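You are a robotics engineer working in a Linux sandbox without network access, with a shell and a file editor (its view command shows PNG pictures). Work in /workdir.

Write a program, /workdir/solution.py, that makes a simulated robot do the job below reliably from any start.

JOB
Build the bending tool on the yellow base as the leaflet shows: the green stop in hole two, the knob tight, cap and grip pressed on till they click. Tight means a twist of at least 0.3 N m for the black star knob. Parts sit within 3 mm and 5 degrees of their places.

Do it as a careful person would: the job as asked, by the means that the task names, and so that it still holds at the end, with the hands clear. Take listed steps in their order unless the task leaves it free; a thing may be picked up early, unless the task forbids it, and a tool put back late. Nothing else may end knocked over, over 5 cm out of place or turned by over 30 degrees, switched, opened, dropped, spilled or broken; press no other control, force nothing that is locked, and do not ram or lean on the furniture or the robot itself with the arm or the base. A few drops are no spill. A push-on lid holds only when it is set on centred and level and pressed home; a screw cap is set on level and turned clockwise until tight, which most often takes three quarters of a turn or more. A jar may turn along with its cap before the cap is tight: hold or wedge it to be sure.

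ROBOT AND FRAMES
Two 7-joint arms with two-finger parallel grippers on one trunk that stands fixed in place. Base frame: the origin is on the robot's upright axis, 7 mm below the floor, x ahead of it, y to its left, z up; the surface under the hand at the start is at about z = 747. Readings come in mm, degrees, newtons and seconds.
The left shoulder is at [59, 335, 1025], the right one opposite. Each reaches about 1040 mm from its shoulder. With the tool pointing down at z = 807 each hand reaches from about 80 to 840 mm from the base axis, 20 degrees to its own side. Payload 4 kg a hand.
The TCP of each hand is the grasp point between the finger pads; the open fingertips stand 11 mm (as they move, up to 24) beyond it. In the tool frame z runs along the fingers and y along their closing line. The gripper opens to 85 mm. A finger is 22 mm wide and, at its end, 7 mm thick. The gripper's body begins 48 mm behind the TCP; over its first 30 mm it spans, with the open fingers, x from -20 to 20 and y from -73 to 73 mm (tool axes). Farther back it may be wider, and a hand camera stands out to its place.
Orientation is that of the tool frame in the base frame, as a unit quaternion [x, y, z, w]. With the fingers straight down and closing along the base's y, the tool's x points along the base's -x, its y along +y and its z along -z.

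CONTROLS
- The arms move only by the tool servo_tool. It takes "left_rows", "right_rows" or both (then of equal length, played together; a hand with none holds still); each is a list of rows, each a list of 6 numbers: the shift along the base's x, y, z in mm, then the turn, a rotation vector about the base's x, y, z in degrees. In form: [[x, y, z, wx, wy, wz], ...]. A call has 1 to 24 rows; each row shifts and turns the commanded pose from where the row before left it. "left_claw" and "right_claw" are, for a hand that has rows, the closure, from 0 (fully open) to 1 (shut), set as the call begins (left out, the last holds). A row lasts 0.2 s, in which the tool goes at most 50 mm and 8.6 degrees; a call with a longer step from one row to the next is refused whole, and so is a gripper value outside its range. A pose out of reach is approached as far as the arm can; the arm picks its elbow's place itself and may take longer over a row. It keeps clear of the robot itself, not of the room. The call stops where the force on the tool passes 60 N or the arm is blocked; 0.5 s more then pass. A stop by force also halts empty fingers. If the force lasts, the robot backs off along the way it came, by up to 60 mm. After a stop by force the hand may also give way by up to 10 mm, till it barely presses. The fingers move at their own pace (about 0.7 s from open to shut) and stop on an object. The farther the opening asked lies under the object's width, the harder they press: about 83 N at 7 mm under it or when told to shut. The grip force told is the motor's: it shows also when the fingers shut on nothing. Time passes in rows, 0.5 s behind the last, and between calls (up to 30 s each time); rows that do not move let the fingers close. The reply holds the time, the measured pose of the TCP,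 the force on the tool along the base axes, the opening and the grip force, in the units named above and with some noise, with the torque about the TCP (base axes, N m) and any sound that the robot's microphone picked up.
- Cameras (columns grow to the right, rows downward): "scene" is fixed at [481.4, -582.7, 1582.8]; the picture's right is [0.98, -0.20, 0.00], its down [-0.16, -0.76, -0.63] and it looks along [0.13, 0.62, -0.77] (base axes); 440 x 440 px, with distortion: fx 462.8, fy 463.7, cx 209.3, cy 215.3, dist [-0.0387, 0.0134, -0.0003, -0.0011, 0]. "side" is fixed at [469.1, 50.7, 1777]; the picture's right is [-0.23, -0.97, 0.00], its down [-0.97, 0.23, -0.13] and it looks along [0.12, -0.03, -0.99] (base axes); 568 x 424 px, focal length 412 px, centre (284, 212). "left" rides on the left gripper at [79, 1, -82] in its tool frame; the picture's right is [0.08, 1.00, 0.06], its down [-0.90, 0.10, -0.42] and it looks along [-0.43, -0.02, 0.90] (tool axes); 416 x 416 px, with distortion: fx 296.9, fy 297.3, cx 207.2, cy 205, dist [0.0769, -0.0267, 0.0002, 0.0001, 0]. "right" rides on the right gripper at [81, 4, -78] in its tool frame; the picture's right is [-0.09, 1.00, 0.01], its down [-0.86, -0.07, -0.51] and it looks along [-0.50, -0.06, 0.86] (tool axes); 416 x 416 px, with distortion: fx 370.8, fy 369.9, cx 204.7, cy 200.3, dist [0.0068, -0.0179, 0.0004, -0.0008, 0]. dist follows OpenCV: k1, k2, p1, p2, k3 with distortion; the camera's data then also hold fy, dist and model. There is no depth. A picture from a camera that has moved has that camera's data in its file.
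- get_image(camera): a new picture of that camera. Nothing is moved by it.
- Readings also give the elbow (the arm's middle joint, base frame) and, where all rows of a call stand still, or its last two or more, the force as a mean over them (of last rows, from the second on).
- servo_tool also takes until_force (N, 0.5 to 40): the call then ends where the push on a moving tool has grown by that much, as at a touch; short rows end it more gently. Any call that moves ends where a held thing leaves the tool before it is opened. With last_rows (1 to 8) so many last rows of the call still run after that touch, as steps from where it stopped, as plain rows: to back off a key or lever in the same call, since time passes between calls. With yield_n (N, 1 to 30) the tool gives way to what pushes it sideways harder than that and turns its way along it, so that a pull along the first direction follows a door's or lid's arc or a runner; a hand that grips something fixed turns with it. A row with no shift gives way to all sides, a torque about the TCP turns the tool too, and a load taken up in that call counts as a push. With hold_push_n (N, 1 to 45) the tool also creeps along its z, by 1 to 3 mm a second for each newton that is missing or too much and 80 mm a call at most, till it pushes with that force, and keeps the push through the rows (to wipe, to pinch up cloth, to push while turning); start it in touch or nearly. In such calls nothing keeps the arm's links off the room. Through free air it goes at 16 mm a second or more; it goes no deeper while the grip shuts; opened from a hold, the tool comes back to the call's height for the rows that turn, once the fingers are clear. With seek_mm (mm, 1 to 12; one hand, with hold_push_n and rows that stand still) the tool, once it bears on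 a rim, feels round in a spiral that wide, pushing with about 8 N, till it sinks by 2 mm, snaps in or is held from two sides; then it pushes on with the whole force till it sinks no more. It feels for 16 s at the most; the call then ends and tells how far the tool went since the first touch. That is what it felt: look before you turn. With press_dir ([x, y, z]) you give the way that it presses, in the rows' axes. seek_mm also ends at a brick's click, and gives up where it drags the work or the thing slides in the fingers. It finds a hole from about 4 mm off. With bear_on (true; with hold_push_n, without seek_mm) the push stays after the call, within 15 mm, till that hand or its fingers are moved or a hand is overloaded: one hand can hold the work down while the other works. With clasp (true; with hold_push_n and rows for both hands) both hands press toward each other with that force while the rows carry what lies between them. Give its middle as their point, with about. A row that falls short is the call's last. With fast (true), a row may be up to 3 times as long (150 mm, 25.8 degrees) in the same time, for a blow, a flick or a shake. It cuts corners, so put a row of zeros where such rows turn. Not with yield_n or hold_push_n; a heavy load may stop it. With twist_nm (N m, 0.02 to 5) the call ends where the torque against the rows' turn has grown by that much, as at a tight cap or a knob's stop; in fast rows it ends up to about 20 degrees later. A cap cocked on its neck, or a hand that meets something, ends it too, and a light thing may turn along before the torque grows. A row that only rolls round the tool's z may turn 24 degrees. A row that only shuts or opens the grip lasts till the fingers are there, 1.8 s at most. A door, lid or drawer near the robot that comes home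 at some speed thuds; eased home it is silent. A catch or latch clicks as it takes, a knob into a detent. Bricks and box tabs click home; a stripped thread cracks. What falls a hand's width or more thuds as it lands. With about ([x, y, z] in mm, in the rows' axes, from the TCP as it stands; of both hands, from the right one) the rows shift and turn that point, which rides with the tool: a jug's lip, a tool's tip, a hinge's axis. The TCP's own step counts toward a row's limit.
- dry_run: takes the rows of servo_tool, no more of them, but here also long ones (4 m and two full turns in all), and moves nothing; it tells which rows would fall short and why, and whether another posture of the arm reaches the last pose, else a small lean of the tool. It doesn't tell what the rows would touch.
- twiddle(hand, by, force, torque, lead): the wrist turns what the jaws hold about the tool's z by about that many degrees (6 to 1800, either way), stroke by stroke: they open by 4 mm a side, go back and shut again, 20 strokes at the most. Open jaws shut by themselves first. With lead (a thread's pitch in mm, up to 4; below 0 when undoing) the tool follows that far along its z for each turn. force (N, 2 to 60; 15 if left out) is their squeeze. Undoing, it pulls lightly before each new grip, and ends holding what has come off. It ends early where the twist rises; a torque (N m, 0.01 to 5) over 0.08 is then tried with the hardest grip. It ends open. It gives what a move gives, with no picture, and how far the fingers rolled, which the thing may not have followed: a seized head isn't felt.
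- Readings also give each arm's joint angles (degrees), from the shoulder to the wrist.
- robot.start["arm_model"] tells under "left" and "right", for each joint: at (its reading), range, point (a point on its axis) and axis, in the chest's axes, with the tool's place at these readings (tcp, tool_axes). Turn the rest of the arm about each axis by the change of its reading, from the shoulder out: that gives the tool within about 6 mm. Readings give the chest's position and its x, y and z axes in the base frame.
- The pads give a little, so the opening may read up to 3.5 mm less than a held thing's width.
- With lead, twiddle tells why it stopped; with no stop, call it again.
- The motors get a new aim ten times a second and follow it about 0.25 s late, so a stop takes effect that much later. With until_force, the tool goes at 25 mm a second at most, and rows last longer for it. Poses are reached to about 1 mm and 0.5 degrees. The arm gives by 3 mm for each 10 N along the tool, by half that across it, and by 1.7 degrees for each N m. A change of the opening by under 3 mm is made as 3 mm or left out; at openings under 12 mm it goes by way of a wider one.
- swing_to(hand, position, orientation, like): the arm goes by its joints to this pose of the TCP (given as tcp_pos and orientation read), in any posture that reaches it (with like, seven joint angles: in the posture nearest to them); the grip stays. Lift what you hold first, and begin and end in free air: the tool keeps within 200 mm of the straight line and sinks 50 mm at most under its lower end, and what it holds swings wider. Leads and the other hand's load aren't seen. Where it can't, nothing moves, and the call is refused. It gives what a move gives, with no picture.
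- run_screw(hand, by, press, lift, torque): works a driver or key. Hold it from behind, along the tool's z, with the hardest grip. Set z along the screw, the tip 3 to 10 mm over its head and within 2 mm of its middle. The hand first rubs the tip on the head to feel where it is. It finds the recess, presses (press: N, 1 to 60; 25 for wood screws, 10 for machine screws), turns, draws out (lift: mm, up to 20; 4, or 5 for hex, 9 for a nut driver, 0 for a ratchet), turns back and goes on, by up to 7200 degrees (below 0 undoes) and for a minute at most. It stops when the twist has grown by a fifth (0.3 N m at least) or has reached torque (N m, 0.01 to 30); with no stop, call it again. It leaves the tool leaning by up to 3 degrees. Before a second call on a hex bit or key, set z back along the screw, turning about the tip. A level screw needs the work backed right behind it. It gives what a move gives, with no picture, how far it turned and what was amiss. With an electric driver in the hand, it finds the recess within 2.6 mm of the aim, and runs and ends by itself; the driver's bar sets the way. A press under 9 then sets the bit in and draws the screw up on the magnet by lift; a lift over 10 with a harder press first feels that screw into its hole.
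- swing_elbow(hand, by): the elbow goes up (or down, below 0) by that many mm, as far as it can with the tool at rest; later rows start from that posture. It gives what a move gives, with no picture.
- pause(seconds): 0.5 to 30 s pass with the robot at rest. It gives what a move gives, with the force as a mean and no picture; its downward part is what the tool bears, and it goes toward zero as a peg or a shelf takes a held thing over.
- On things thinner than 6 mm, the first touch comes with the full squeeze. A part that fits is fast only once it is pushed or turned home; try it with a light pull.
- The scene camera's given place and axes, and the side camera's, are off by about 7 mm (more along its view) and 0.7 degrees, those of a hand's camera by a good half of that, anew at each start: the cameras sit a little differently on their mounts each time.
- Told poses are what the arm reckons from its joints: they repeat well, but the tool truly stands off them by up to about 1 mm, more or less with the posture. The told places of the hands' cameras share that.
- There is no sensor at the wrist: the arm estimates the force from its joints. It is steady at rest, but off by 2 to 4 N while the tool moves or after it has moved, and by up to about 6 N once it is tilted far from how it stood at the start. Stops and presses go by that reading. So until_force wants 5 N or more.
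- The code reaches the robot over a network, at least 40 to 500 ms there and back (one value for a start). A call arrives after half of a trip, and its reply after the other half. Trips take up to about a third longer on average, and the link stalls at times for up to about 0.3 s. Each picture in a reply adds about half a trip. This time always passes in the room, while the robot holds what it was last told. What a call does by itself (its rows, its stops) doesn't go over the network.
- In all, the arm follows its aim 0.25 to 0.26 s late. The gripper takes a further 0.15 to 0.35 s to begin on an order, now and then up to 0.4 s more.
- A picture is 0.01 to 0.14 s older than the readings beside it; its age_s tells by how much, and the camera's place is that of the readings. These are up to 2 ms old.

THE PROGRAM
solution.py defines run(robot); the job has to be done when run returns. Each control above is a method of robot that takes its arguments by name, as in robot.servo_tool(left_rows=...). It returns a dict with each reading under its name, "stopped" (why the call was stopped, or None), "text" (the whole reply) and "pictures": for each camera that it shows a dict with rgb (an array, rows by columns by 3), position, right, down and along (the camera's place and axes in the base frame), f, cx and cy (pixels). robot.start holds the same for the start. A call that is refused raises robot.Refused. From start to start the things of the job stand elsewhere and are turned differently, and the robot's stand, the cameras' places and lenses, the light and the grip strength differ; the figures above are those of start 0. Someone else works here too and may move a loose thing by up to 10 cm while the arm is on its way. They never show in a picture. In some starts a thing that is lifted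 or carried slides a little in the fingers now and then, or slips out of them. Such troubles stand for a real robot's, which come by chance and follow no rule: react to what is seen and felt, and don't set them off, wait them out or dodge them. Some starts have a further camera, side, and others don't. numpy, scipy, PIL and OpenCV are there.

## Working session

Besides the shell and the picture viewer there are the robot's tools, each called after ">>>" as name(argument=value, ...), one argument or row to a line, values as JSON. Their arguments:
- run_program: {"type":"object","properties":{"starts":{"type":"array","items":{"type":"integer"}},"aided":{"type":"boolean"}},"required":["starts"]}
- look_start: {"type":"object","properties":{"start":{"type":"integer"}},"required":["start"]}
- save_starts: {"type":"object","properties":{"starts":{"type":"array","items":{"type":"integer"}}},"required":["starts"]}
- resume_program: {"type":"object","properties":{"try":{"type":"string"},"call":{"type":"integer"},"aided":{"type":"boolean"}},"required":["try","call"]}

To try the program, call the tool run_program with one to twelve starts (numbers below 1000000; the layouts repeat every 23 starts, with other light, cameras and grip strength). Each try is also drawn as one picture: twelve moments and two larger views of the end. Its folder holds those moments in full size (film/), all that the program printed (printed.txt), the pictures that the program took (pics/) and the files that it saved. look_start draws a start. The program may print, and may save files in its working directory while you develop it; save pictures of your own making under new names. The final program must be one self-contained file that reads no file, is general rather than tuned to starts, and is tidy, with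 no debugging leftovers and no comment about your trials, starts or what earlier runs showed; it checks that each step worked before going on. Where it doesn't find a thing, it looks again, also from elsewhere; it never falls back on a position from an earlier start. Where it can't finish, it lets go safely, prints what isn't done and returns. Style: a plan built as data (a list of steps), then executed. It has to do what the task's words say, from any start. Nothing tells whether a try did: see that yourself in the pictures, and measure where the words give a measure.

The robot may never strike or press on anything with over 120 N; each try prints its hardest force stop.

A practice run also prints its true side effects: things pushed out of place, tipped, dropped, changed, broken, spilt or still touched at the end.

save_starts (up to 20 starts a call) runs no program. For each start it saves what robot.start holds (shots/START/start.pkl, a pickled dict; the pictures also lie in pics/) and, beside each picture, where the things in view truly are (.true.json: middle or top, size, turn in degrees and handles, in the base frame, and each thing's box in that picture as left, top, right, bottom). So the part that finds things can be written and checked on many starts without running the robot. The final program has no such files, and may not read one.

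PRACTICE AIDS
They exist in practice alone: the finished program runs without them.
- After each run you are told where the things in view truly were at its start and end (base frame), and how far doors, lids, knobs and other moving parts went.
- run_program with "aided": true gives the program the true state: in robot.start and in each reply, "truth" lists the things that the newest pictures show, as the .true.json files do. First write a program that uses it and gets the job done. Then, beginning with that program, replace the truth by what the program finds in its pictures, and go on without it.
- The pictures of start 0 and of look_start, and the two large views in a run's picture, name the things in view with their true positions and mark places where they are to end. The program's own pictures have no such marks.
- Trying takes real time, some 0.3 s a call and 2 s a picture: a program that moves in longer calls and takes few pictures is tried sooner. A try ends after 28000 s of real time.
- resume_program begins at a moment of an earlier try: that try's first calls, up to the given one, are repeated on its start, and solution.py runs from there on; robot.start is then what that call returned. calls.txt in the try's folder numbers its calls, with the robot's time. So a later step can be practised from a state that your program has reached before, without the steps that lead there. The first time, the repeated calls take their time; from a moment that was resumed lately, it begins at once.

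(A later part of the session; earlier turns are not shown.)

View /workdir/pics/side0.png

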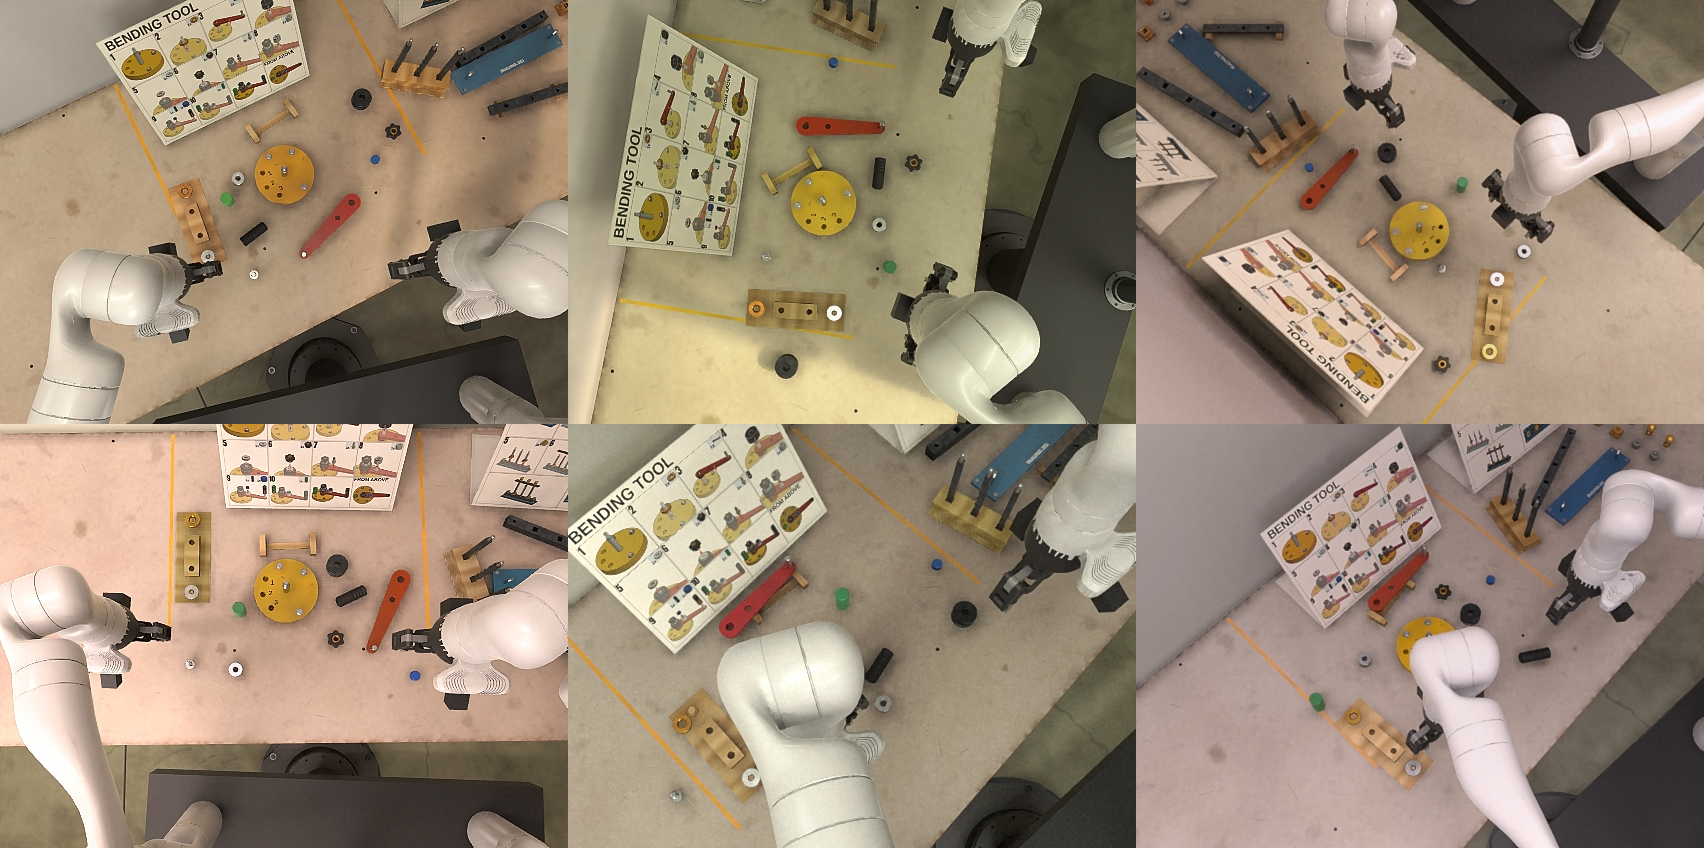

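View /workdir/pics/side6.png

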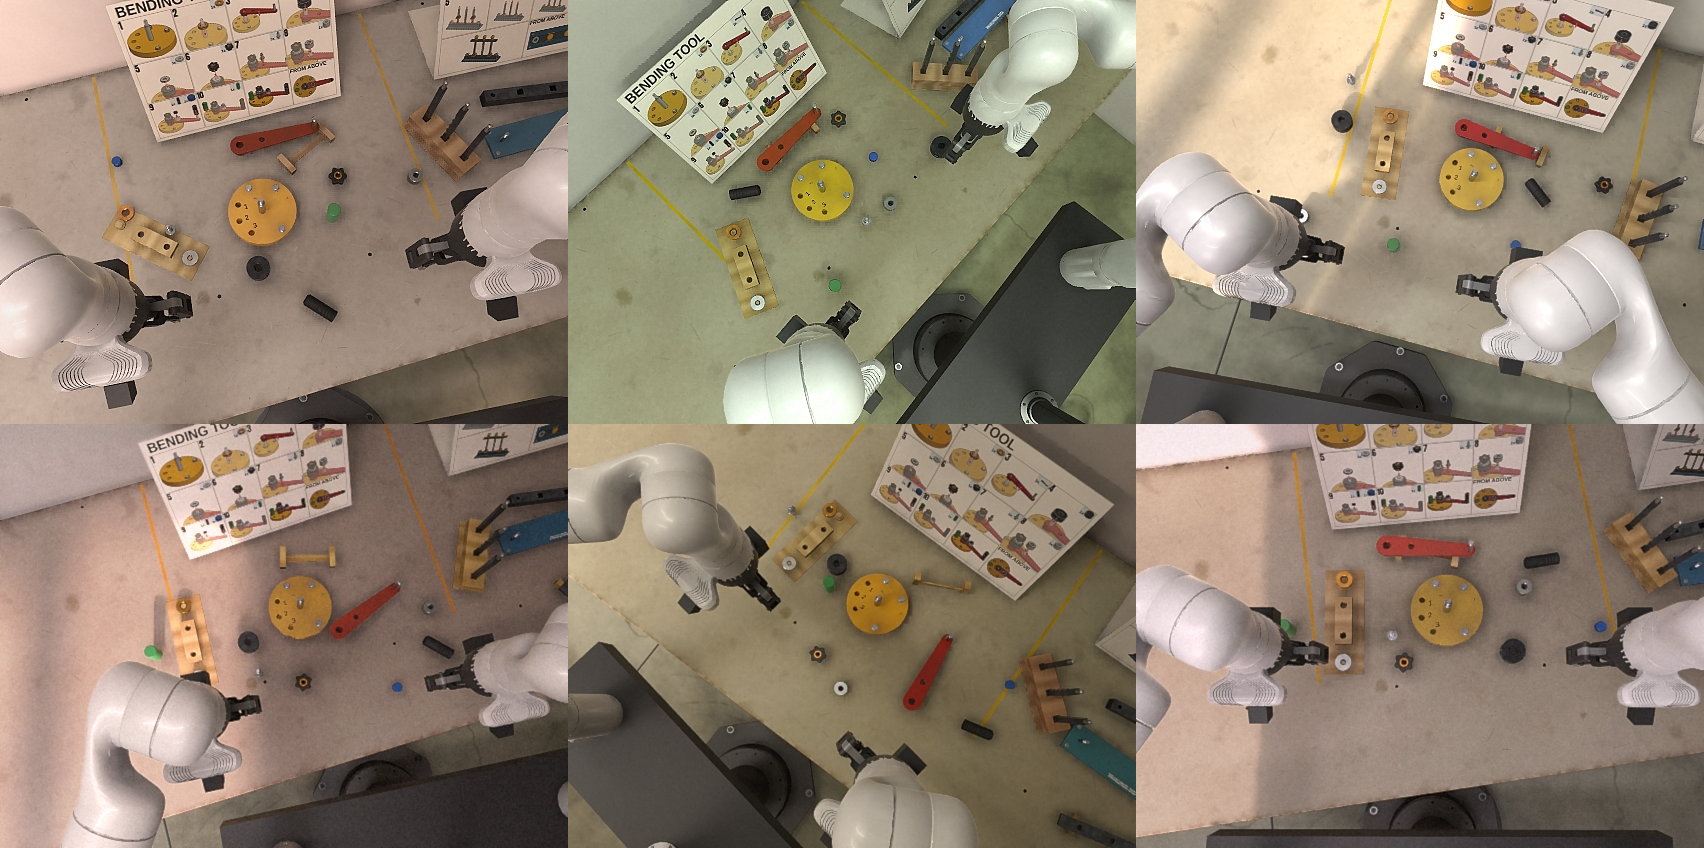

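View /workdir/pics/side12.png

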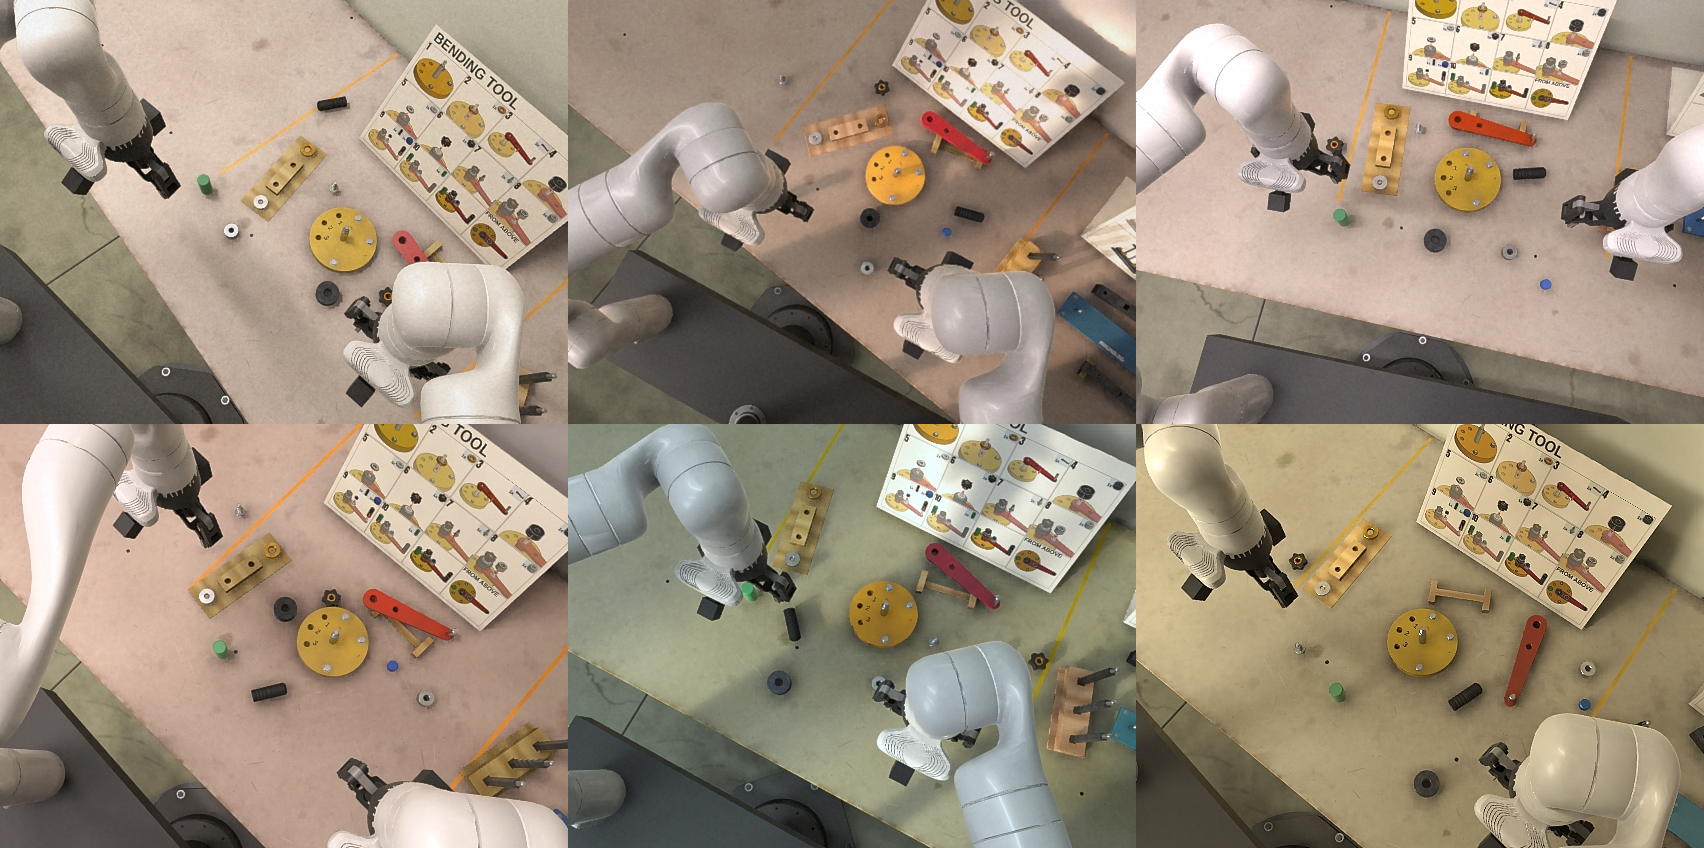

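View /workdir/pics/side18.png

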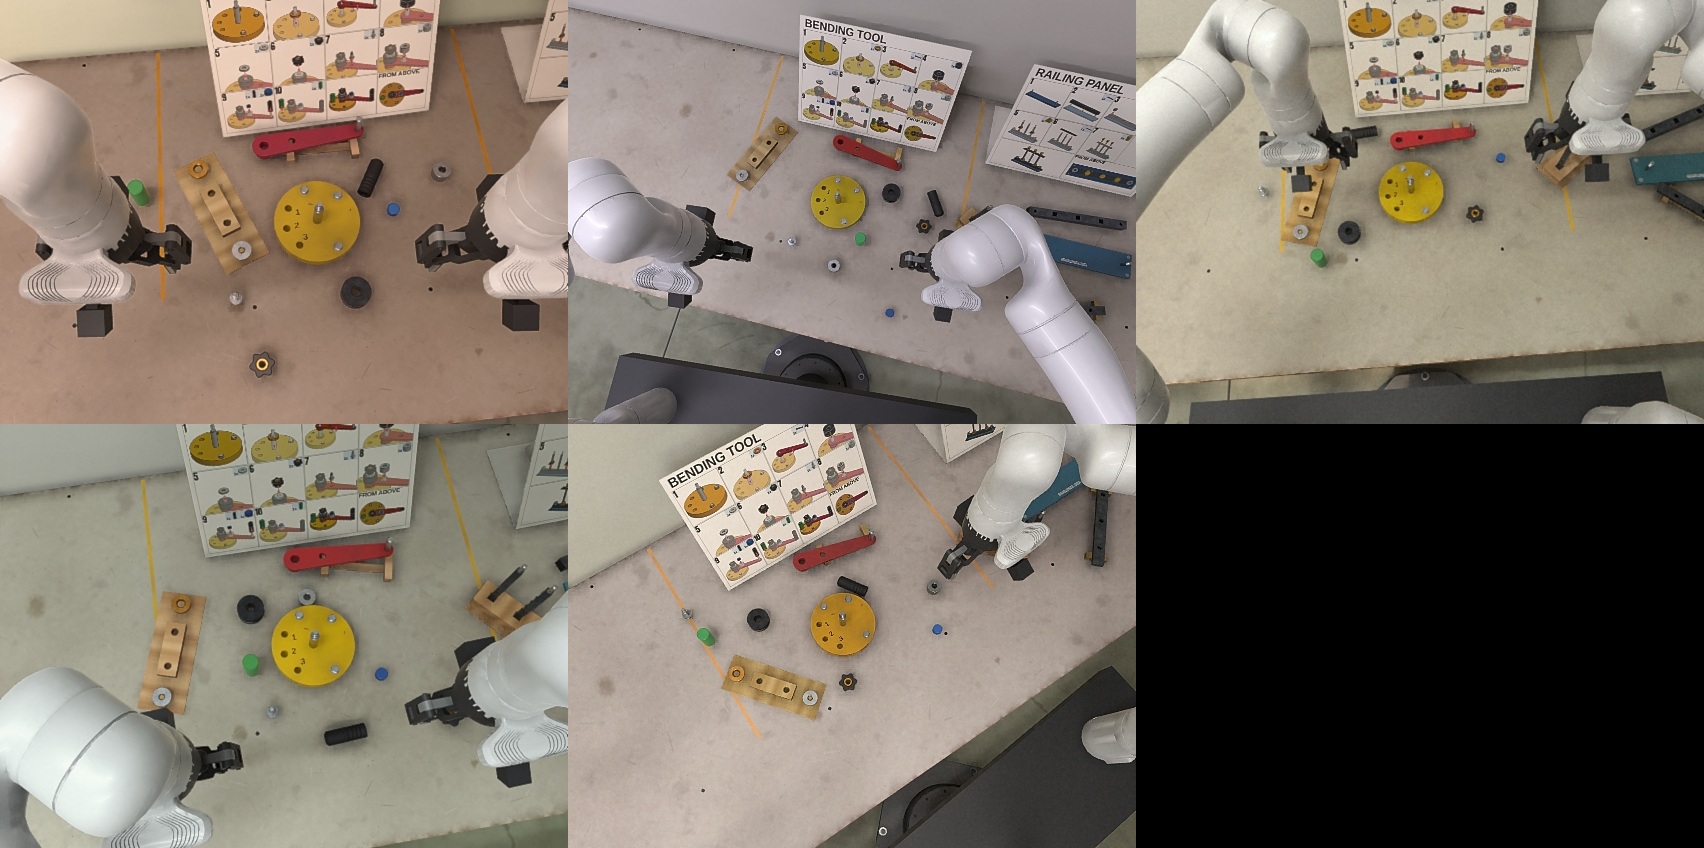

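```bash
cd /workdir; cat > truth.py <<'E'
import json,glob
def truth(s):
    out={}
    for f in glob.glob(f'/workdir/shots/{s}/pics/*.true.json'):
        for t in json.load(open(f))['things']:
            out[t['name']]=t
    return out
E
python3 -c "
from truth import truth
import pickle
names=['bar stop','thrust ring','bending lever','forming die','thick washer','roller pin','steel roller','black star knob','pin cap','lever grip','pin holder','bar stand']
for n in names:
  print(n)
  for s in range(23):
    t=truth(s).get(n)
    print('  ',s,t and (t['centre'],t['size'],t['yaw'],t['tilt'],t['foot_top_z']))
alln=set()
for s in range(23): alln|=set(truth(s))
print(alln)
" | sed 's/\.0//g'
```

```text
bar stop
   0 ([656, 155, 781], [28, 28, 68], 162, 0, [747, 815])
   1 ([462, 138, 770], [28, 28, 67], -176, 0, [736, 803])
   2 ([451, 63, 772], [26, 26, 63], -120, 0, [740, 803])
   3 ([556, 263, 767], [29, 29, 71], -123, 0, [731, 802])
   4 ([695, 55, 772], [26, 26, 64], -77, 0, [739, 804])
   5 ([696, 325, 775], [29, 29, 70], 94, 0, [739, 810])
   6 ([590, -99, 772], [26, 26, 64], -142, 0, [740, 804])
   7 ([487, 86, 779], [29, 29, 70], -52, 0, [744, 814])
   8 ([499, 19, 775], [26, 26, 63], 80, 0, [743, 806])
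   9 ([569, 536, 779], [28, 28, 67], -60, 0, [745, 812])
   10 ([626, 174, 776], [26, 26, 64], -34, 0, [745, 808])
   11 ([579, 316, 765], [29, 29, 70], 110, 0, [730, 800])
   12 ([541, 217, 771], [26, 26, 64], -41, 0, [739, 803])
   13 ([436, 211, 781], [27, 27, 65], -106, 0, [749, 814])
   14 ([471, 226, 767], [29, 29, 71], 102, 0, [732, 803])
   15 ([464, 263, 766], [26, 26, 64], -104, 0, [734, 798])
   16 ([544, 267, 779], [26, 26, 64], 50, 0, [747, 811])
   17 ([451, 137, 769], [26, 26, 63], -45, 0, [738, 801])
   18 ([649, 282, 773], [30, 30, 72], 0, 0, [737, 809])
   19 ([552, -109, 772], [29, 29, 69], -132, 0, [737, 806])
   20 ([428, 210, 769], [27, 27, 65], -168, 0, [736, 802])
   21 ([607, 83, 782], [29, 29, 71], 81, 0, [746, 817])
   22 ([760, 231, 778], [28, 28, 67], -162, 0, [745, 812])
thrust ring
   0 ([707, 258, 759], [36, 36, 8], -24, 0, [755, 763])
   1 ([706, 329, 748], [36, 36, 8], -73, 0, [744, 752])
   2 ([669, 378, 751], [33, 33, 7], -42, 0, [748, 755])
   3 ([786, 395, 744], [38, 38, 8], 13, 0, [739, 748])
   4 ([697, 426, 746], [34, 34, 8], 64, 0, [742, 750])
   5 ([625, 279, 752], [37, 37, 8], -127, 0, [748, 756])
   6 ([679, 322, 746], [34, 34, 8], -75, 0, [742, 750])
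   7 ([764, 149, 756], [37, 37, 8], 72, 0, [752, 760])
   8 ([785, 79, 754], [33, 33, 7], -29, 0, [751, 758])
   9 ([671, 456, 757], [36, 36, 8], -82, 0, [753, 761])
   10 ([758, 308, 751], [34, 34, 8], 137, 0, [747, 755])
   11 ([691, 203, 742], [37, 37, 8], -29, 0, [738, 747])
   12 ([763, 115, 750], [34, 34, 8], -88, 0, [746, 754])
   13 ([740, 67, 760], [35, 35, 8], -136, 0, [756, 764])
   14 ([762, 174, 744], [37, 37, 8], -95, 0, [740, 748])
   15 ([685, 351, 745], [34, 34, 8], -47, 0, [742, 749])
   16 ([817, 266, 758], [34, 34, 8], -65, 0, [754, 762])
   17 ([746, 354, 749], [34, 34, 7], 43, 0, [745, 753])
   18 ([709, 179, 750], [38, 38, 8], -63, 0, [746, 754])
   19 ([848, 170, 749], [37, 37, 8], -26, 0, [745, 753])
   20 ([662, 214, 748], [35, 35, 8], 75, 0, [744, 751])
   21 ([763, 194, 759], [38, 38, 8], -110, 0, [755, 763])
   22 ([659, 225, 757], [36, 36, 8], 44, 0, [753, 761])
bending lever
   0 ([536, -74, 772], [210, 44, 62], 124, 5, [733, 812])
   1 ([676, -126, 761], [207, 43, 61], -160, 5, [722, 800])
   2 ([660, -169, 764], [194, 41, 57], -172, 5, [727, 801])
   3 ([567, -94, 758], [219, 46, 65], 159, 5, [716, 799])
   4 ([803, 174, 772], [198, 42, 59], -80, 0, [743, 802])
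   5 ([831, -26, 776], [217, 46, 64], -81, 0, [743, 808])
   6 ([787, -15, 771], [198, 42, 59], -86, 1, [739, 802])
   7 ([816, -120, 780], [217, 46, 64], -93, 0, [748, 812])
   8 ([768, -162, 776], [194, 41, 58], -102, 1, [746, 805])
   9 ([576, 35, 770], [207, 44, 61], -64, 5, [731, 810])
   10 ([649, -122, 769], [197, 41, 58], 14, 5, [731, 806])
   11 ([760, 27, 766], [215, 45, 64], -93, 0, [734, 798])
   12 ([704, -250, 765], [197, 41, 58], -104, 16, [723, 806])
   13 ([788, -118, 782], [201, 42, 60], -98, 6, [748, 816])
   14 ([757, -77, 768], [218, 46, 65], -96, 0, [736, 800])
   15 ([781, 55, 761], [197, 41, 58], -69, 7, [720, 803])
   16 ([784, -109, 779], [198, 42, 59], -107, 2, [746, 811])
   17 ([753, -72, 762], [195, 41, 58], -157, 5, [724, 799])
   18 ([765, -36, 774], [221, 46, 65], -81, 0, [741, 807])
   19 ([805, -92, 773], [214, 45, 63], -106, 0, [741, 804])
   20 ([711, -49, 770], [202, 42, 60], -86, 0, [740, 800])
   21 ([798, -127, 783], [219, 46, 65], -95, 0, [750, 815])
   22 ([762, -125, 779], [207, 43, 61], -108, 0, [749, 810])
forming die
   0 ([841, -236, 759], [50, 50, 24], 95, 0, [747, 771])
   1 ([597, 422, 748], [49, 49, 24], 53, 0, [736, 760])
   2 ([519, -124, 751], [46, 46, 22], -4, 0, [740, 762])
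   3 ([679, 30, 744], [52, 52, 25], -95, 0, [731, 756])
   4 ([532, -113, 751], [47, 47, 23], 87, 0, [739, 762])
   5 ([646, -104, 752], [52, 52, 25], 116, 0, [739, 764])
   6 ([511, 70, 751], [47, 47, 23], 150, 0, [740, 762])
   7 ([508, -353, 756], [52, 52, 25], -6, 0, [744, 768])
   8 ([755, 183, 754], [46, 46, 22], -55, 0, [743, 765])
   9 ([554, 322, 757], [49, 49, 24], -55, 0, [745, 769])
   10 ([676, 200, 756], [47, 47, 23], 78, 0, [745, 767])
   11 ([535, -157, 742], [51, 51, 25], -174, 0, [730, 755])
   12 ([539, -128, 750], [47, 47, 23], 115, 0, [739, 761])
   13 ([513, -23, 760], [48, 48, 23], -142, 0, [749, 772])
   14 ([465, 9, 744], [52, 52, 25], 159, 0, [732, 757])
   15 ([615, 240, 745], [47, 47, 23], -173, 0, [734, 757])
   16 ([409, 125, 758], [47, 47, 23], -93, 0, [747, 769])
   17 ([449, -97, 749], [47, 47, 22], -104, 0, [738, 760])
   18 ([461, -108, 750], [53, 53, 25], 152, 0, [737, 763])
   19 ([701, -176, 749], [51, 51, 24], -3, 0, [737, 761])
   20 ([490, 150, 748], [48, 48, 23], -75, 0, [736, 759])
   21 ([724, 64, 759], [52, 52, 25], -16, 0, [746, 771])
   22 ([733, 116, 757], [49, 49, 24], -13, 0, [745, 768])
thick washer
   0 ([533, 235, 758], [34, 34, 6], 81, 0, [755, 761])
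   1 ([540, 277, 747], [34, 34, 6], 122, 0, [744, 750])
   2 ([542, 276, 750], [31, 31, 6], -45, 0, [748, 753])
   3 ([602, 387, 743], [36, 36, 6], 84, 0, [739, 746])
   4 ([541, 383, 750], [32, 32, 6], 109, 0, [747, 753])
   5 ([445, 248, 751], [35, 35, 6], 110, 0, [748, 754])
   6 ([558, 202, 750], [32, 32, 6], 134, 0, [747, 753])
   7 ([604, 236, 755], [35, 35, 6], 57, 0, [752, 758])
   8 ([623, 74, 753], [32, 32, 6], 89, 0, [751, 756])
   9 ([497, 450, 756], [34, 34, 6], 80, 0, [753, 759])
   10 ([600, 281, 755], [32, 32, 6], -107, 0, [752, 758])
   11 ([511, 201, 741], [35, 35, 6], 113, 0, [738, 745])
   12 ([598, 109, 749], [32, 32, 6], -70, 0, [746, 752])
   13 ([623, 189, 759], [33, 33, 6], 53, 0, [756, 762])
   14 ([578, 163, 743], [35, 35, 6], -87, 0, [740, 746])
   15 ([521, 372, 744], [32, 32, 6], 79, 0, [742, 747])
   16 ([656, 231, 757], [32, 32, 6], 97, 0, [754, 760])
   17 ([583, 330, 748], [32, 32, 6], 92, 0, [745, 751])
   18 ([544, 94, 749], [36, 36, 6], 133, 0, [746, 752])
   19 ([689, 254, 748], [35, 35, 6], 48, 0, [745, 751])
   20 ([498, 257, 747], [33, 33, 6], -111, 0, [744, 750])
   21 ([590, 256, 758], [36, 36, 6], -95, 0, [755, 761])
   22 ([516, 127, 756], [34, 34, 6], -53, 0, [753, 759])
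roller pin
   0 ([464, 133, 770], [22, 22, 47], -91, 0, [747, 794])
   1 ([729, 214, 759], [22, 22, 46], 115, 0, [736, 782])
   2 ([619, 171, 762], [20, 20, 43], -24, 0, [740, 784])
   3 ([424, 379, 756], [23, 23, 49], 6, 0, [731, 780])
   4 ([596, 501, 762], [21, 21, 44], 180, 0, [739, 784])
   5 ([492, 19, 764], [23, 23, 49], -28, 0, [739, 788])
   6 ([621, 233, 765], [21, 21, 44], 29, 0, [742, 787])
   7 ([532, -82, 768], [23, 23, 49], 31, 0, [744, 792])
   8 ([853, 182, 765], [20, 20, 44], -150, 0, [743, 787])
   9 ([481, 311, 768], [22, 22, 47], -178, 0, [745, 792])
   10 ([694, 367, 767], [21, 21, 44], 148, 0, [745, 789])
   11 ([569, 98, 754], [23, 23, 48], 129, 0, [730, 778])
   12 ([726, 9, 761], [21, 21, 44], 21, 0, [739, 783])
   13 ([714, 330, 771], [21, 21, 45], 115, 0, [749, 794])
   14 ([727, 98, 756], [23, 23, 49], -129, 0, [732, 781])
   15 ([697, 460, 756], [21, 21, 44], -154, 0, [734, 778])
   16 ([629, -117, 769], [21, 21, 44], 175, 0, [747, 791])
   17 ([462, 262, 760], [21, 21, 44], 147, 0, [738, 782])
   18 ([455, 103, 762], [23, 23, 50], -57, 0, [737, 787])
   19 ([522, 75, 761], [22, 22, 48], 131, 0, [737, 785])
   20 ([597, 340, 759], [21, 21, 45], 136, 0, [736, 781])
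   21 ([520, 62, 771], [23, 23, 49], 100, 0, [746, 795])
   22 ([842, 238, 768], [22, 22, 46], 16, 0, [745, 791])
steel roller
   0 ([707, 120, 757], [32, 32, 20], -69, 0, [747, 767])
   1 ([515, 57, 746], [32, 32, 20], -178, 0, [736, 756])
   2 ([452, 273, 749], [30, 30, 18], -133, 0, [740, 759])
   3 ([415, 269, 741], [33, 33, 21], 100, 0, [731, 752])
   4 ([496, 120, 749], [30, 30, 19], 4, 0, [739, 758])
   5 ([720, 173, 750], [33, 33, 21], -117, 0, [739, 760])
   6 ([645, -291, 749], [30, 30, 19], -66, 0, [740, 758])
   7 ([514, -155, 754], [33, 33, 21], 160, 0, [744, 764])
   8 ([529, 227, 752], [30, 30, 19], 174, 0, [743, 762])
   9 ([550, -113, 755], [32, 32, 20], 179, 0, [745, 765])
   10 ([481, -9, 754], [30, 30, 19], 172, 0, [745, 763])
   11 ([674, -185, 740], [33, 33, 20], -50, 0, [730, 751])
   12 ([507, 110, 748], [30, 30, 19], -77, 0, [739, 758])
   13 ([403, -75, 758], [31, 31, 19], 44, 0, [749, 768])
   14 ([471, -162, 742], [33, 33, 21], 28, 0, [732, 753])
   15 ([683, -78, 743], [30, 30, 19], -118, 0, [734, 753])
   16 ([500, -55, 756], [30, 30, 19], -136, 0, [747, 766])
   17 ([825, -173, 747], [30, 30, 19], 179, 0, [738, 756])
   18 ([694, -289, 748], [34, 34, 21], -29, 0, [737, 758])
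   19 ([474, -49, 747], [33, 33, 20], 176, 0, [737, 757])
   20 ([721, -315, 746], [31, 31, 19], 83, 0, [736, 755])
   21 ([725, -48, 757], [33, 33, 21], 131, 0, [746, 767])
   22 ([552, -258, 755], [32, 32, 20], -4, 0, [745, 765])
black star knob
   0 ([737, -292, 759], [42, 37, 24], -63, 0, [747, 771])
   1 ([490, -104, 748], [42, 37, 24], -87, 0, [736, 760])
   2 ([764, 326, 751], [39, 34, 22], -56, 0, [740, 762])
   3 ([496, 30, 744], [44, 39, 25], 123, 0, [731, 756])
   4 ([510, 286, 751], [40, 35, 23], -35, 0, [739, 762])
   5 ([736, -91, 752], [43, 39, 25], -80, 0, [739, 764])
   6 ([674, -129, 751], [40, 35, 23], -162, 0, [740, 762])
   7 ([757, -241, 756], [44, 39, 25], 10, 0, [744, 768])
   8 ([709, -408, 754], [39, 35, 22], 86, 0, [743, 765])
   9 ([437, 216, 757], [42, 37, 24], -138, 0, [745, 769])
   10 ([498, 82, 756], [39, 35, 23], 180, 0, [745, 767])
   11 ([510, 72, 743], [43, 38, 25], -67, 0, [730, 755])
   12 ([613, -223, 750], [39, 35, 23], -81, 0, [739, 761])
   13 ([813, 104, 760], [40, 36, 23], -80, 0, [749, 772])
   14 ([647, 289, 744], [44, 39, 25], -179, 0, [732, 757])
   15 ([696, 191, 745], [39, 35, 23], -96, 0, [734, 757])
   16 ([690, -324, 758], [40, 35, 23], -180, 0, [747, 769])
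   17 ([589, 410, 749], [39, 35, 22], -47, 0, [738, 760])
   18 ([341, 58, 750], [44, 39, 25], 101, 0, [737, 763])
   19 ([618, -277, 749], [43, 38, 24], 31, 0, [737, 761])
   20 ([514, -127, 748], [40, 36, 23], -77, 0, [736, 759])
   21 ([449, -256, 759], [44, 39, 25], -116, 0, [746, 771])
   22 ([492, 40, 757], [41, 37, 24], 180, 0, [745, 768])
pin cap
   0 ([678, -232, 754], [22, 22, 14], -154, 0, [747, 761])
   1 ([749, -267, 743], [22, 22, 14], 88, 0, [736, 750])
   2 ([682, -227, 747], [20, 20, 13], -83, 0, [740, 753])
   3 ([414, -165, 738], [23, 23, 15], 125, 0, [731, 746])
   4 ([645, -146, 746], [21, 21, 13], 131, 0, [739, 753])
   5 ([688, -212, 747], [23, 23, 14], -148, 0, [739, 754])
   6 ([799, 330, 746], [21, 21, 13], 80, 0, [740, 753])
   7 ([625, -223, 751], [23, 23, 15], 70, 0, [744, 758])
   8 ([547, -238, 750], [20, 20, 13], -157, 0, [743, 756])
   9 ([383, 6, 752], [22, 22, 14], 81, 0, [745, 759])
   10 ([756, -272, 751], [21, 21, 13], -129, 0, [745, 758])
   11 ([589, -347, 737], [23, 23, 14], -89, 0, [730, 745])
   12 ([564, -231, 745], [21, 21, 13], -144, 0, [739, 752])
   13 ([573, -205, 756], [21, 21, 13], 56, 0, [749, 762])
   14 ([415, -255, 739], [23, 23, 15], -22, 0, [732, 746])
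   15 ([686, 10, 741], [21, 21, 13], -124, 0, [734, 747])
   16 ([679, -252, 753], [21, 21, 13], 20, 0, [747, 760])
   17 ([767, -213, 744], [21, 21, 13], 74, 0, [738, 751])
   18 ([620, -191, 745], [23, 23, 15], 52, 0, [737, 752])
   19 ([375, -215, 744], [22, 22, 14], -43, 0, [737, 751])
   20 ([653, -202, 743], [21, 21, 13], -12, 0, [736, 750])
   21 ([551, -153, 754], [23, 23, 15], 50, 0, [746, 761])
   22 ([468, -199, 752], [22, 22, 14], 92, 0, [745, 759])
lever grip
   0 ([562, 111, 760], [26, 26, 72], -66, 90, [747, 773])
   1 ([556, -54, 749], [26, 26, 71], 104, 90, [736, 762])
   2 ([574, -52, 752], [24, 24, 67], 83, 90, [740, 764])
   3 ([603, -6, 745], [27, 27, 75], 118, 90, [731, 758])
   4 ([556, 80, 752], [25, 25, 68], 109, 90, [739, 764])
   5 ([465, -149, 753], [27, 27, 75], 63, 90, [739, 766])
   6 ([411, -36, 752], [25, 25, 68], 47, 90, [740, 764])
   7 ([810, 56, 757], [27, 27, 75], -129, 90, [744, 771])
   8 ([669, -268, 755], [24, 24, 67], 45, 90, [743, 767])
   9 ([455, -107, 758], [26, 26, 71], 48, 90, [745, 771])
   10 ([630, -287, 757], [24, 24, 68], 112, 90, [745, 769])
   11 ([734, -225, 744], [27, 27, 74], 99, 90, [730, 757])
   12 ([892, 152, 751], [24, 24, 68], 143, 90, [739, 763])
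   13 ([636, -233, 761], [25, 25, 69], 103, 90, [749, 774])
   14 ([667, -182, 745], [27, 27, 75], -76, 90, [732, 759])
   15 ([476, 142, 746], [24, 24, 68], -31, 90, [734, 759])
   16 ([528, 160, 759], [25, 25, 68], -139, 90, [747, 771])
   17 ([620, -38, 750], [24, 24, 67], -12, 90, [738, 762])
   18 ([684, -153, 751], [27, 27, 76], -26, 90, [737, 765])
   19 ([689, -304, 750], [27, 27, 73], -155, 90, [737, 763])
   20 ([736, 116, 749], [25, 25, 69], 97, 90, [736, 761])
   21 ([454, -59, 760], [27, 27, 75], 91, 90, [746, 774])
   22 ([669, -106, 758], [26, 26, 71], 28, 90, [745, 770])
pin holder
   0 ([620, 247, 755], [84, 224, 17], -82, 0, [747, 764])
   1 ([623, 303, 744], [83, 221, 17], -73, 0, [736, 753])
   2 ([605, 327, 748], [78, 207, 16], -51, 0, [740, 756])
   3 ([694, 391, 740], [88, 234, 18], -88, 0, [731, 749])
   4 ([624, 390, 747], [79, 212, 16], -85, 0, [739, 755])
   5 ([535, 264, 748], [87, 232, 18], -80, 0, [739, 757])
   6 ([607, 269, 748], [79, 212, 16], -36, 0, [740, 756])
   7 None
   8 ([704, 77, 751], [78, 208, 16], -88, 0, [743, 759])
   9 ([584, 453, 754], [83, 222, 17], -88, 0, [745, 762])
   10 ([683, 281, 753], [79, 210, 16], -90, 0, [745, 761])
   11 ([601, 202, 739], [86, 230, 17], -89, 0, [730, 748])
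   12 ([680, 112, 747], [79, 210, 16], -88, 0, [739, 755])
   13 ([682, 128, 757], [81, 215, 16], -136, 0, [749, 765])
   14 ([670, 168, 741], [87, 233, 18], -87, 0, [732, 749])
   15 ([603, 361, 742], [79, 211, 16], -97, 0, [734, 750])
   16 ([736, 248, 755], [79, 211, 16], -78, 0, [747, 763])
   17 ([664, 342, 746], [78, 209, 16], -82, 0, [738, 754])
   18 ([626, 137, 746], [89, 237, 18], -63, 0, [737, 755])
   19 None
   20 ([580, 236, 744], [81, 216, 16], -105, 0, [736, 752])
   21 ([676, 225, 755], [88, 234, 18], -110, 0, [746, 764])
   22 None
bar stand
   0 None
   1 ([749, -373, 751], [76, 170, 30], -96, 0, [736, 766])
   2 ([680, -321, 755], [76, 170, 30], -94, 0, [740, 770])
   3 None
   4 ([676, -271, 754], [76, 170, 30], -73, 0, [739, 769])
   5 None
   6 None
   7 ([623, -515, 759], [76, 170, 30], -53, 0, [744, 774])
   8 None
   9 ([653, -248, 760], [76, 170, 30], -111, 0, [745, 775])
   10 None
   11 ([755, -445, 745], [76, 170, 30], -58, 0, [730, 760])
   12 ([586, -514, 754], [76, 170, 30], -75, 0, [739, 769])
   13 None
   14 ([636, -413, 747], [76, 170, 30], -104, 0, [732, 762])
   15 None
   16 None
   17 ([703, -263, 753], [76, 170, 30], -124, 0, [738, 768])
   18 None
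   19 ([617, -449, 752], [76, 170, 30], -40, 0, [737, 767])
   20 ([647, -372, 751], [76, 170, 30], -142, 0, [736, 766])
   21 None
   22 ([557, -454, 760], [76, 170, 30], -57, 0, [745, 775])
{'lever grip', 'lever rest', 'forming die', 'pin holder', 'plain baluster', 'bar stop', 'thick washer', 'thrust ring', 'twisted baluster', 'bar stand', 'pin cap', 'steel roller', 'black star knob', 'roller pin', 'bending lever'}
```

```bash
cd /workdir; cat > lib0.py <<'E'
import numpy as np, cv2, pickle
from scipy.spatial.transform import Rotation as Rot
DOWN = Rot.from_quat([0,1,0,0])
def down(yaw=0,pitch=0):
    return Rot.from_euler('z',yaw,degrees=True)*Rot.from_euler('y',pitch,degrees=True)*DOWN
class R:
    def __init__(s,robot):
        s.r=robot; s.st=robot.start; s.n=0
    def pose(s,h): return np.array(s.st[h+'_tcp_pos']),Rot.from_quat(s.st[h+'_orientation'])
    def go(s,h,p,q=None,step=45,**kw):
        p0,q0=s.pose(h)
        if q is None: q=q0
        d=np.array(p)-p0; w=(q*q0.inv()).as_rotvec(degrees=True)
        n=int(max(1,np.ceil(np.linalg.norm(d)/step),np.ceil(np.linalg.norm(w)/8)))
        rows=[list(np.r_[d,w]/n)]*n
        while rows:
            s.st=s.r.servo_tool(**{h+'_rows':rows[:24]},**kw); rows=rows[24:]
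            if s.st['stopped']: print('stopped',s.st['stopped']); break
        return s.st
    def pic(s,c,name=None):
        o=s.r.get_image(camera=c); s.n+=1
        pickle.dump(o,open(name or f'p{s.n:02d}.pkl','wb'))
        return o
E
cat lib0.py > solution.py; cat >> solution.py <<'E'
def run(robot):
    r=R(robot)
    o=r.go('right',[500,-174,1050]); print(o['text']); print(o.keys(), o['pictures'].keys())
    r.go('left',[450,400,1050])
    for p,pitch in [([800,120,1000],0),([800,-20,1000],0),([880,120,1050],0),([880,-20,1050],0)]:
        r.go('right',p,down(0,pitch)); o=r.pic('right')
    print(o['text'],o.keys())
    for p in [[740,-230,900],[780,20,900],[650,-70,900],[700,200,900],[560,130,900]]:
        r.go('right',p,down(0,25)); o=r.pic('right')
    print(o.get('truth'))
E
```

```text
(no output)
```

>>> run_program(
  starts=[0],
  aided=true,
)

```text
start 0: the program ran to its end; ended at 18 s after 20 calls; force stops 0; side effects: none; picture: runs/003_start0/film.png
truly, at the start (base frame, mm): bar stop middle [656.0, 155.0, 781.0], turned 162.0 degrees; thrust ring middle [707.0, 258.0, 759.0], turned -24.0 degrees; bending lever middle [536.0, -74.0, 772.0], turned 124.0 degrees; forming die middle [841.0, -236.0, 759.0], turned 95.0 degrees; thick washer middle [533.0, 235.0, 758.0], turned 81.0 degrees; roller pin middle [464.0, 133.0, 770.0], turned -91.0 degrees; steel roller middle [707.0, 120.0, 757.0], turned -69.0 degrees; black star knob middle [737.0, -292.0, 759.0], turned -63.0 degrees; pin cap middle [678.0, -232.0, 754.0], turned -154.0 degrees; lever grip middle [562.0, 111.0, 760.0], turned -66.0 degrees; pin holder middle [620.0, 247.0, 755.0], turned -82.0 degrees
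truly, at the end (base frame, mm): bar stop middle [656.0, 155.0, 781.0], turned 162.0 degrees; thrust ring middle [707.0, 258.0, 759.0], turned -24.0 degrees; bending lever middle [536.0, -74.0, 772.0], turned 124.0 degrees; forming die middle [841.0, -236.0, 759.0], turned 95.0 degrees; thick washer middle [533.0, 235.0, 758.0], turned 81.0 degrees; roller pin middle [464.0, 133.0, 770.0], turned -91.0 degrees; steel roller middle [707.0, 120.0, 757.0], turned -69.0 degrees; black star knob middle [737.0, -292.0, 759.0], turned -63.0 degrees; pin cap middle [678.0, -232.0, 754.0], turned -154.0 degrees; lever grip middle [562.0, 111.0, 760.0], turned -66.0 degrees; lever rest middle [836.0, 4.0, 756.0], turned -69.0 degrees; pin holder middle [620.0, 247.0, 755.0], turned -82.0 degrees; bending tool leaflet middle [981.0, 105.0, 879.0], turned -76.0 degrees; plain baluster middle [892.0, -334.0, 838.0], turned -24.0 degrees
(['stopped', 'text', 't', 'left_tcp_pos', 'left_orientation', 'left_ft_force', 'left_torque', 'left_gripper_width', 'left_grip_force', 'left_joint angles', 'left_elbow', 'right_tcp_pos', 'right_orientation', 'right_ft_force', 'right_torque', 'right_gripper_width', 'right_grip_force', 'right_joint angles', 'right_elbow', "right joints allow a turn about the tool's z of", 'chest position', 'chest axes', 'truth', 'pictures']) dict_keys([])
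taken dict_keys(['stopped', 'text', 'taken', 'truth', 'pictures'])
[{'name': 'bar stop', 'centre': [656.0, 155.0, 781.0], 'size': [28.0, 28.0, 68.0], 'yaw': 162.0, 'tilt': 0, 'foot_top_z': [747.0, 815.0]}, {'name': 'thrust ring', 'centre': [707.0, 258.0, 759.0], 'size': [36.0, 36.0, 8.0], 'yaw': -24.0, 'tilt': 0, 'foot_top_z': [755.0, 763.0]}, {'name': 'bending lever', 'centre': [536.0, -74.0, 772.0], 'size': [210.0, 44.0, 62.0], 'yaw': 124.0, 'tilt': 5, 'foot_top_z': [733.0, 812.0]}, {'name': 'forming die', 'centre': [841.0, -236.0, 759.0], 'size': [50.0, 50.0, 24.0], 'yaw': 95.0, 'tilt': 0, 'foot_top_z': [747.0, 771.0]}, {'name': 'thick washer', 'centre': [533.0, 235.0, 758.0], 'size': [34.0, 34.0, 6.0], 'yaw': 81.0, 'tilt': 0, 'foot_top_z': [755.0, 761.0]}, {'name': 'roller pin', 'centre': [464.0, 133.0, 770.0], 'size': [22.0, 22.0, 47.0], 'yaw': -91.0, 'tilt': 0, 'foot_top_z': [747.0, 794.0]}, {'name': 'steel roller', 'centre': [707.0, 120.0, 757.0], 'size': [32.0, 32.0, 20.0], 'yaw': -69.0, 'tilt': 0, 'foot_top_z': [747.0, 767.0]}, {'name': 'black star knob', 'centre': [737.0, -292.0, 759.0], 'size': [42.0, 37.0, 24.0], 'yaw': -63.0, 'tilt': 0, 'foot_top_z': [747.0, 771.0]}, {'name': 'pin cap', 'centre': [678.0, -232.0, 754.0], 'size': [22.0, 22.0, 14.0], 'yaw': -154.0, 'tilt': 0, 'foot_top_z': [747.0, 761.0]}, {'name': 'lever grip', 'centre': [562.0, 111.0, 760.0], 'size': [26.0, 26.0, 72.0], 'yaw': -66.0, 'tilt': 90, 'foot_top_z': [747.0, 773.0]}, {'name': 'lever rest', 'centre': [836.0, 4.0, 756.0], 'size': [134.0, 52.0, 18.0], 'yaw': -69.0, 'tilt': 0, 'foot_top_z': [747.0, 765.0]}, {'name': 'pin holder', 'centre': [620.0, 247.0, 755.0], 'size': [84.0, 224.0, 17.0], 'yaw': -82.0, 'tilt': 0, 'foot_top_z': [747.0, 764.0]}, {'name': 'bending tool leaflet', 'centre':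 [981.0, 105.0, 879.0], 'size': [420.0, 193.0, 265.0], 'yaw': -76.0, 'tilt': 0, 'foot_top_z': [747.0, 1012.0]}, {'name': 'plain baluster', 'centre': [892.0, -334.0, 838.0], 'size': [12.0, 12.0, 172.0], 'yaw': -24.0, 'tilt': 0, 'foot_top_z': [752.0, 924.0]}]
```

```bash
cd /workdir; ls -R runs/003_start0; head -c 2500 runs/003_start0/printed.txt; cat runs/003_start0/calls.txt | cut -c1-200; cat > mont.py <<'E'
import sys
from PIL import Image
def mont(files,out,cols=2,scale=2):
    ims=[Image.open(f).convert('RGB') for f in files]
    w=max(i.width for i in ims); h=max(i.height for i in ims)
    w=int(w*scale);h=int(h*scale)
    rows=(len(ims)+cols-1)//cols
    M=Image.new('RGB',(w*cols,h*rows))
    for k,i in enumerate(ims): M.paste(i.resize((int(i.width*scale),int(i.height*scale)),Image.LANCZOS),(w*(k%cols),h*(k//cols)))
    M.save(out)
if __name__=='__main__': mont(sys.argv[4:],sys.argv[1],int(sys.argv[2]),float(sys.argv[3]))
E
python3 mont.py pics/m.png 2 2 $(ls runs/003_start0/pics/*right.png | sed -n 2,5p);python3 mont.py pics/m2.png 3 1.6 $(ls runs/003_start0/pics/*right.png | sed -n 6,10p)
```

```text
runs/003_start0:
calls.txt
film
film.png
p01.pkl
p02.pkl
p03.pkl
p04.pkl
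p05.pkl
p06.pkl
p07.pkl
p08.pkl
p09.pkl
pics
printed.txt
solution.py

runs/003_start0/film:
00_0s.png
01_0s.png
02_6s.png
03_6s.png
04_6s.png
05_11s.png
06_11s.png
07_18s.png
08_18s.png
09_18s.png
10_18s.png
11_18s.png

runs/003_start0/pics:
000_left.json
000_left.png
000_right.json
000_right.png
000_scene.json
000_scene.png
000_side.json
000_side.png
005_right.json
005_right.png
007_right.json
007_right.png
009_right.json
009_right.png
011_right.json
011_right.png
013_right.json
013_right.png
016_right.json
016_right.png
018_right.json
018_right.png
020_right.json
020_right.png
023_right.json
023_right.png
t: 1.3
left_tcp_pos: [491.0, 232.2, 1043.1]
left_orientation: [0.001, 1.0, 0.0, 0.001]
left_ft_force: [0.8, -0.8, -0.2]
left_torque: [0.14, 0.05, 0.0]
left_gripper_width: 85.3
left_grip_force: 0.1
left_joint angles: [-8.6, 21.8, -31.2, 83.4, 11.4, 77.9, 156.9]
left_elbow: [210.0, 359.0, 1416.9]
right_tcp_pos: [500.0, -173.7, 1049.4]
right_orientation: [0.0, 1.0, 0.0, 0.0]
right_ft_force: [-0.5, -0.7, -0.1]
right_torque: [0.0, -0.09, 0.01]
right_gripper_width: 85.3
right_grip_force: 0.1
right_joint angles: [-8.6, 28.7, -46.7, 77.1, 20.6, 82.8, 142.9]
right_elbow: [254.8, -367.0, 1395.9]
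right joints allow a turn about the tool's z of: [350.0, -60.0]
chest position: [-0.2, -0.1, 1024.7]
chest axes: [[1.0, 0.0, 0.0], [0.0, 1.0, 0.0], [0.0, 0.0, 1.0]]
dict_keys(['stopped', 'text', 't', 'left_tcp_pos', 'left_orientation', 'left_ft_force', 'left_torque', 'left_gripper_width', 'left_grip_force', 'left_joint angles', 'left_elbow', 'right_tcp_pos', 'right_orientation', 'right_ft_force', 'right_torque', 'right_gripper_width', 'right_grip_force', 'right_joint angles', 'right_elbow', "right joints allow a turn about the tool's z of", 'chest position', 'chest axes', 'truth', 'pictures']) dict_keys([])
taken dict_keys(['stopped', 'text', 'taken', 'truth', 'pictures'])
[{'name': 'bar stop', 'centre': [656.0, 155.0, 781.0], 'size': [28.0, 28.0, 68.0], 'yaw': 162.0, 'tilt': 0, 'foot_top_z': [747.0, 815.0]}, {'name': 'thrust ring', 'centre': [707.0, 258.0, 759.0], 'size': [36.0, 36.0, 8.0], 'yaw': -24.0, 'tilt': 0, 'foot_top_z': [755.0, 763.0]}, {'name': 'bending lever', 'centre': [536.0, -74.0, 772.0], 'size': [210.0, 44.0, 62.0], 'yaw': 124.0, 'tilt': 5, 'foot_top_z': [733.0, 812.0]}, {'name': 'forming die', 'centre': [841.0, -236.0, 759.0], 'size': [50.0, 50.0, 24.0], 'yaw': 95.0, 'tilt': 0, 'foot_top_z': [747.0, 771.0]}, {'name': 'thick washer', 'centre': [533.0, 235.0, 758.0], 'size': [34.0, 34.0, 6.0], 'yaw': 81.0, 'tilt': 0, 'foot_top_z': [755.0, 761.0]}, {'name': 'roller pin', 'centre': [464.0, 133.0, 770.0], 'size': [22.0, 22.0, 47.0], 'yaw': -91.0, 'tilt': 0, 'foot_top_z': [747.0, 794.0]}, {'name': 'steel roller', 'centre': [707.0, 120.0, 757.0], 'size': [32.0, 32.0, 20.0], 'yaw': -69.0, 'tilt': 0, 'foot_top_z': [747.0, 767.0]}, {'name': 'black star knob', 'centre': [737.0, -292.0, 759.0], 'size': [42.0, 37.0, 24.0], 'yaw': -63.0, 'tilt': 0, 'foot_top_z': [747.0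, 771.0]}, {'name': 'pin cap', 'centre': [678.0, -232.0, 754.0], 'size': [22.0, 22.0, 14.0], 'yaw': -1541 1.3 s servo_tool
2 3.0 s servo_tool
3 5.6 s servo_tool
4 5.7 s get_image
5 6.7 s servo_tool
6 6.8 s get_image
7 7.8 s servo_tool
8 7.9 s get_image
9 8.9 s servo_tool
10 9.0 s get_image
11 10.2 s servo_tool
12 10.4 s get_image
13 11.4 s servo_tool
14 11.6 s get_image
15 12.5 s servo_tool
16 12.6 s get_image
17 13.8 s servo_tool
18 13.9 s get_image
19 17.7 s servo_tool
20 17.9 s get_image
```

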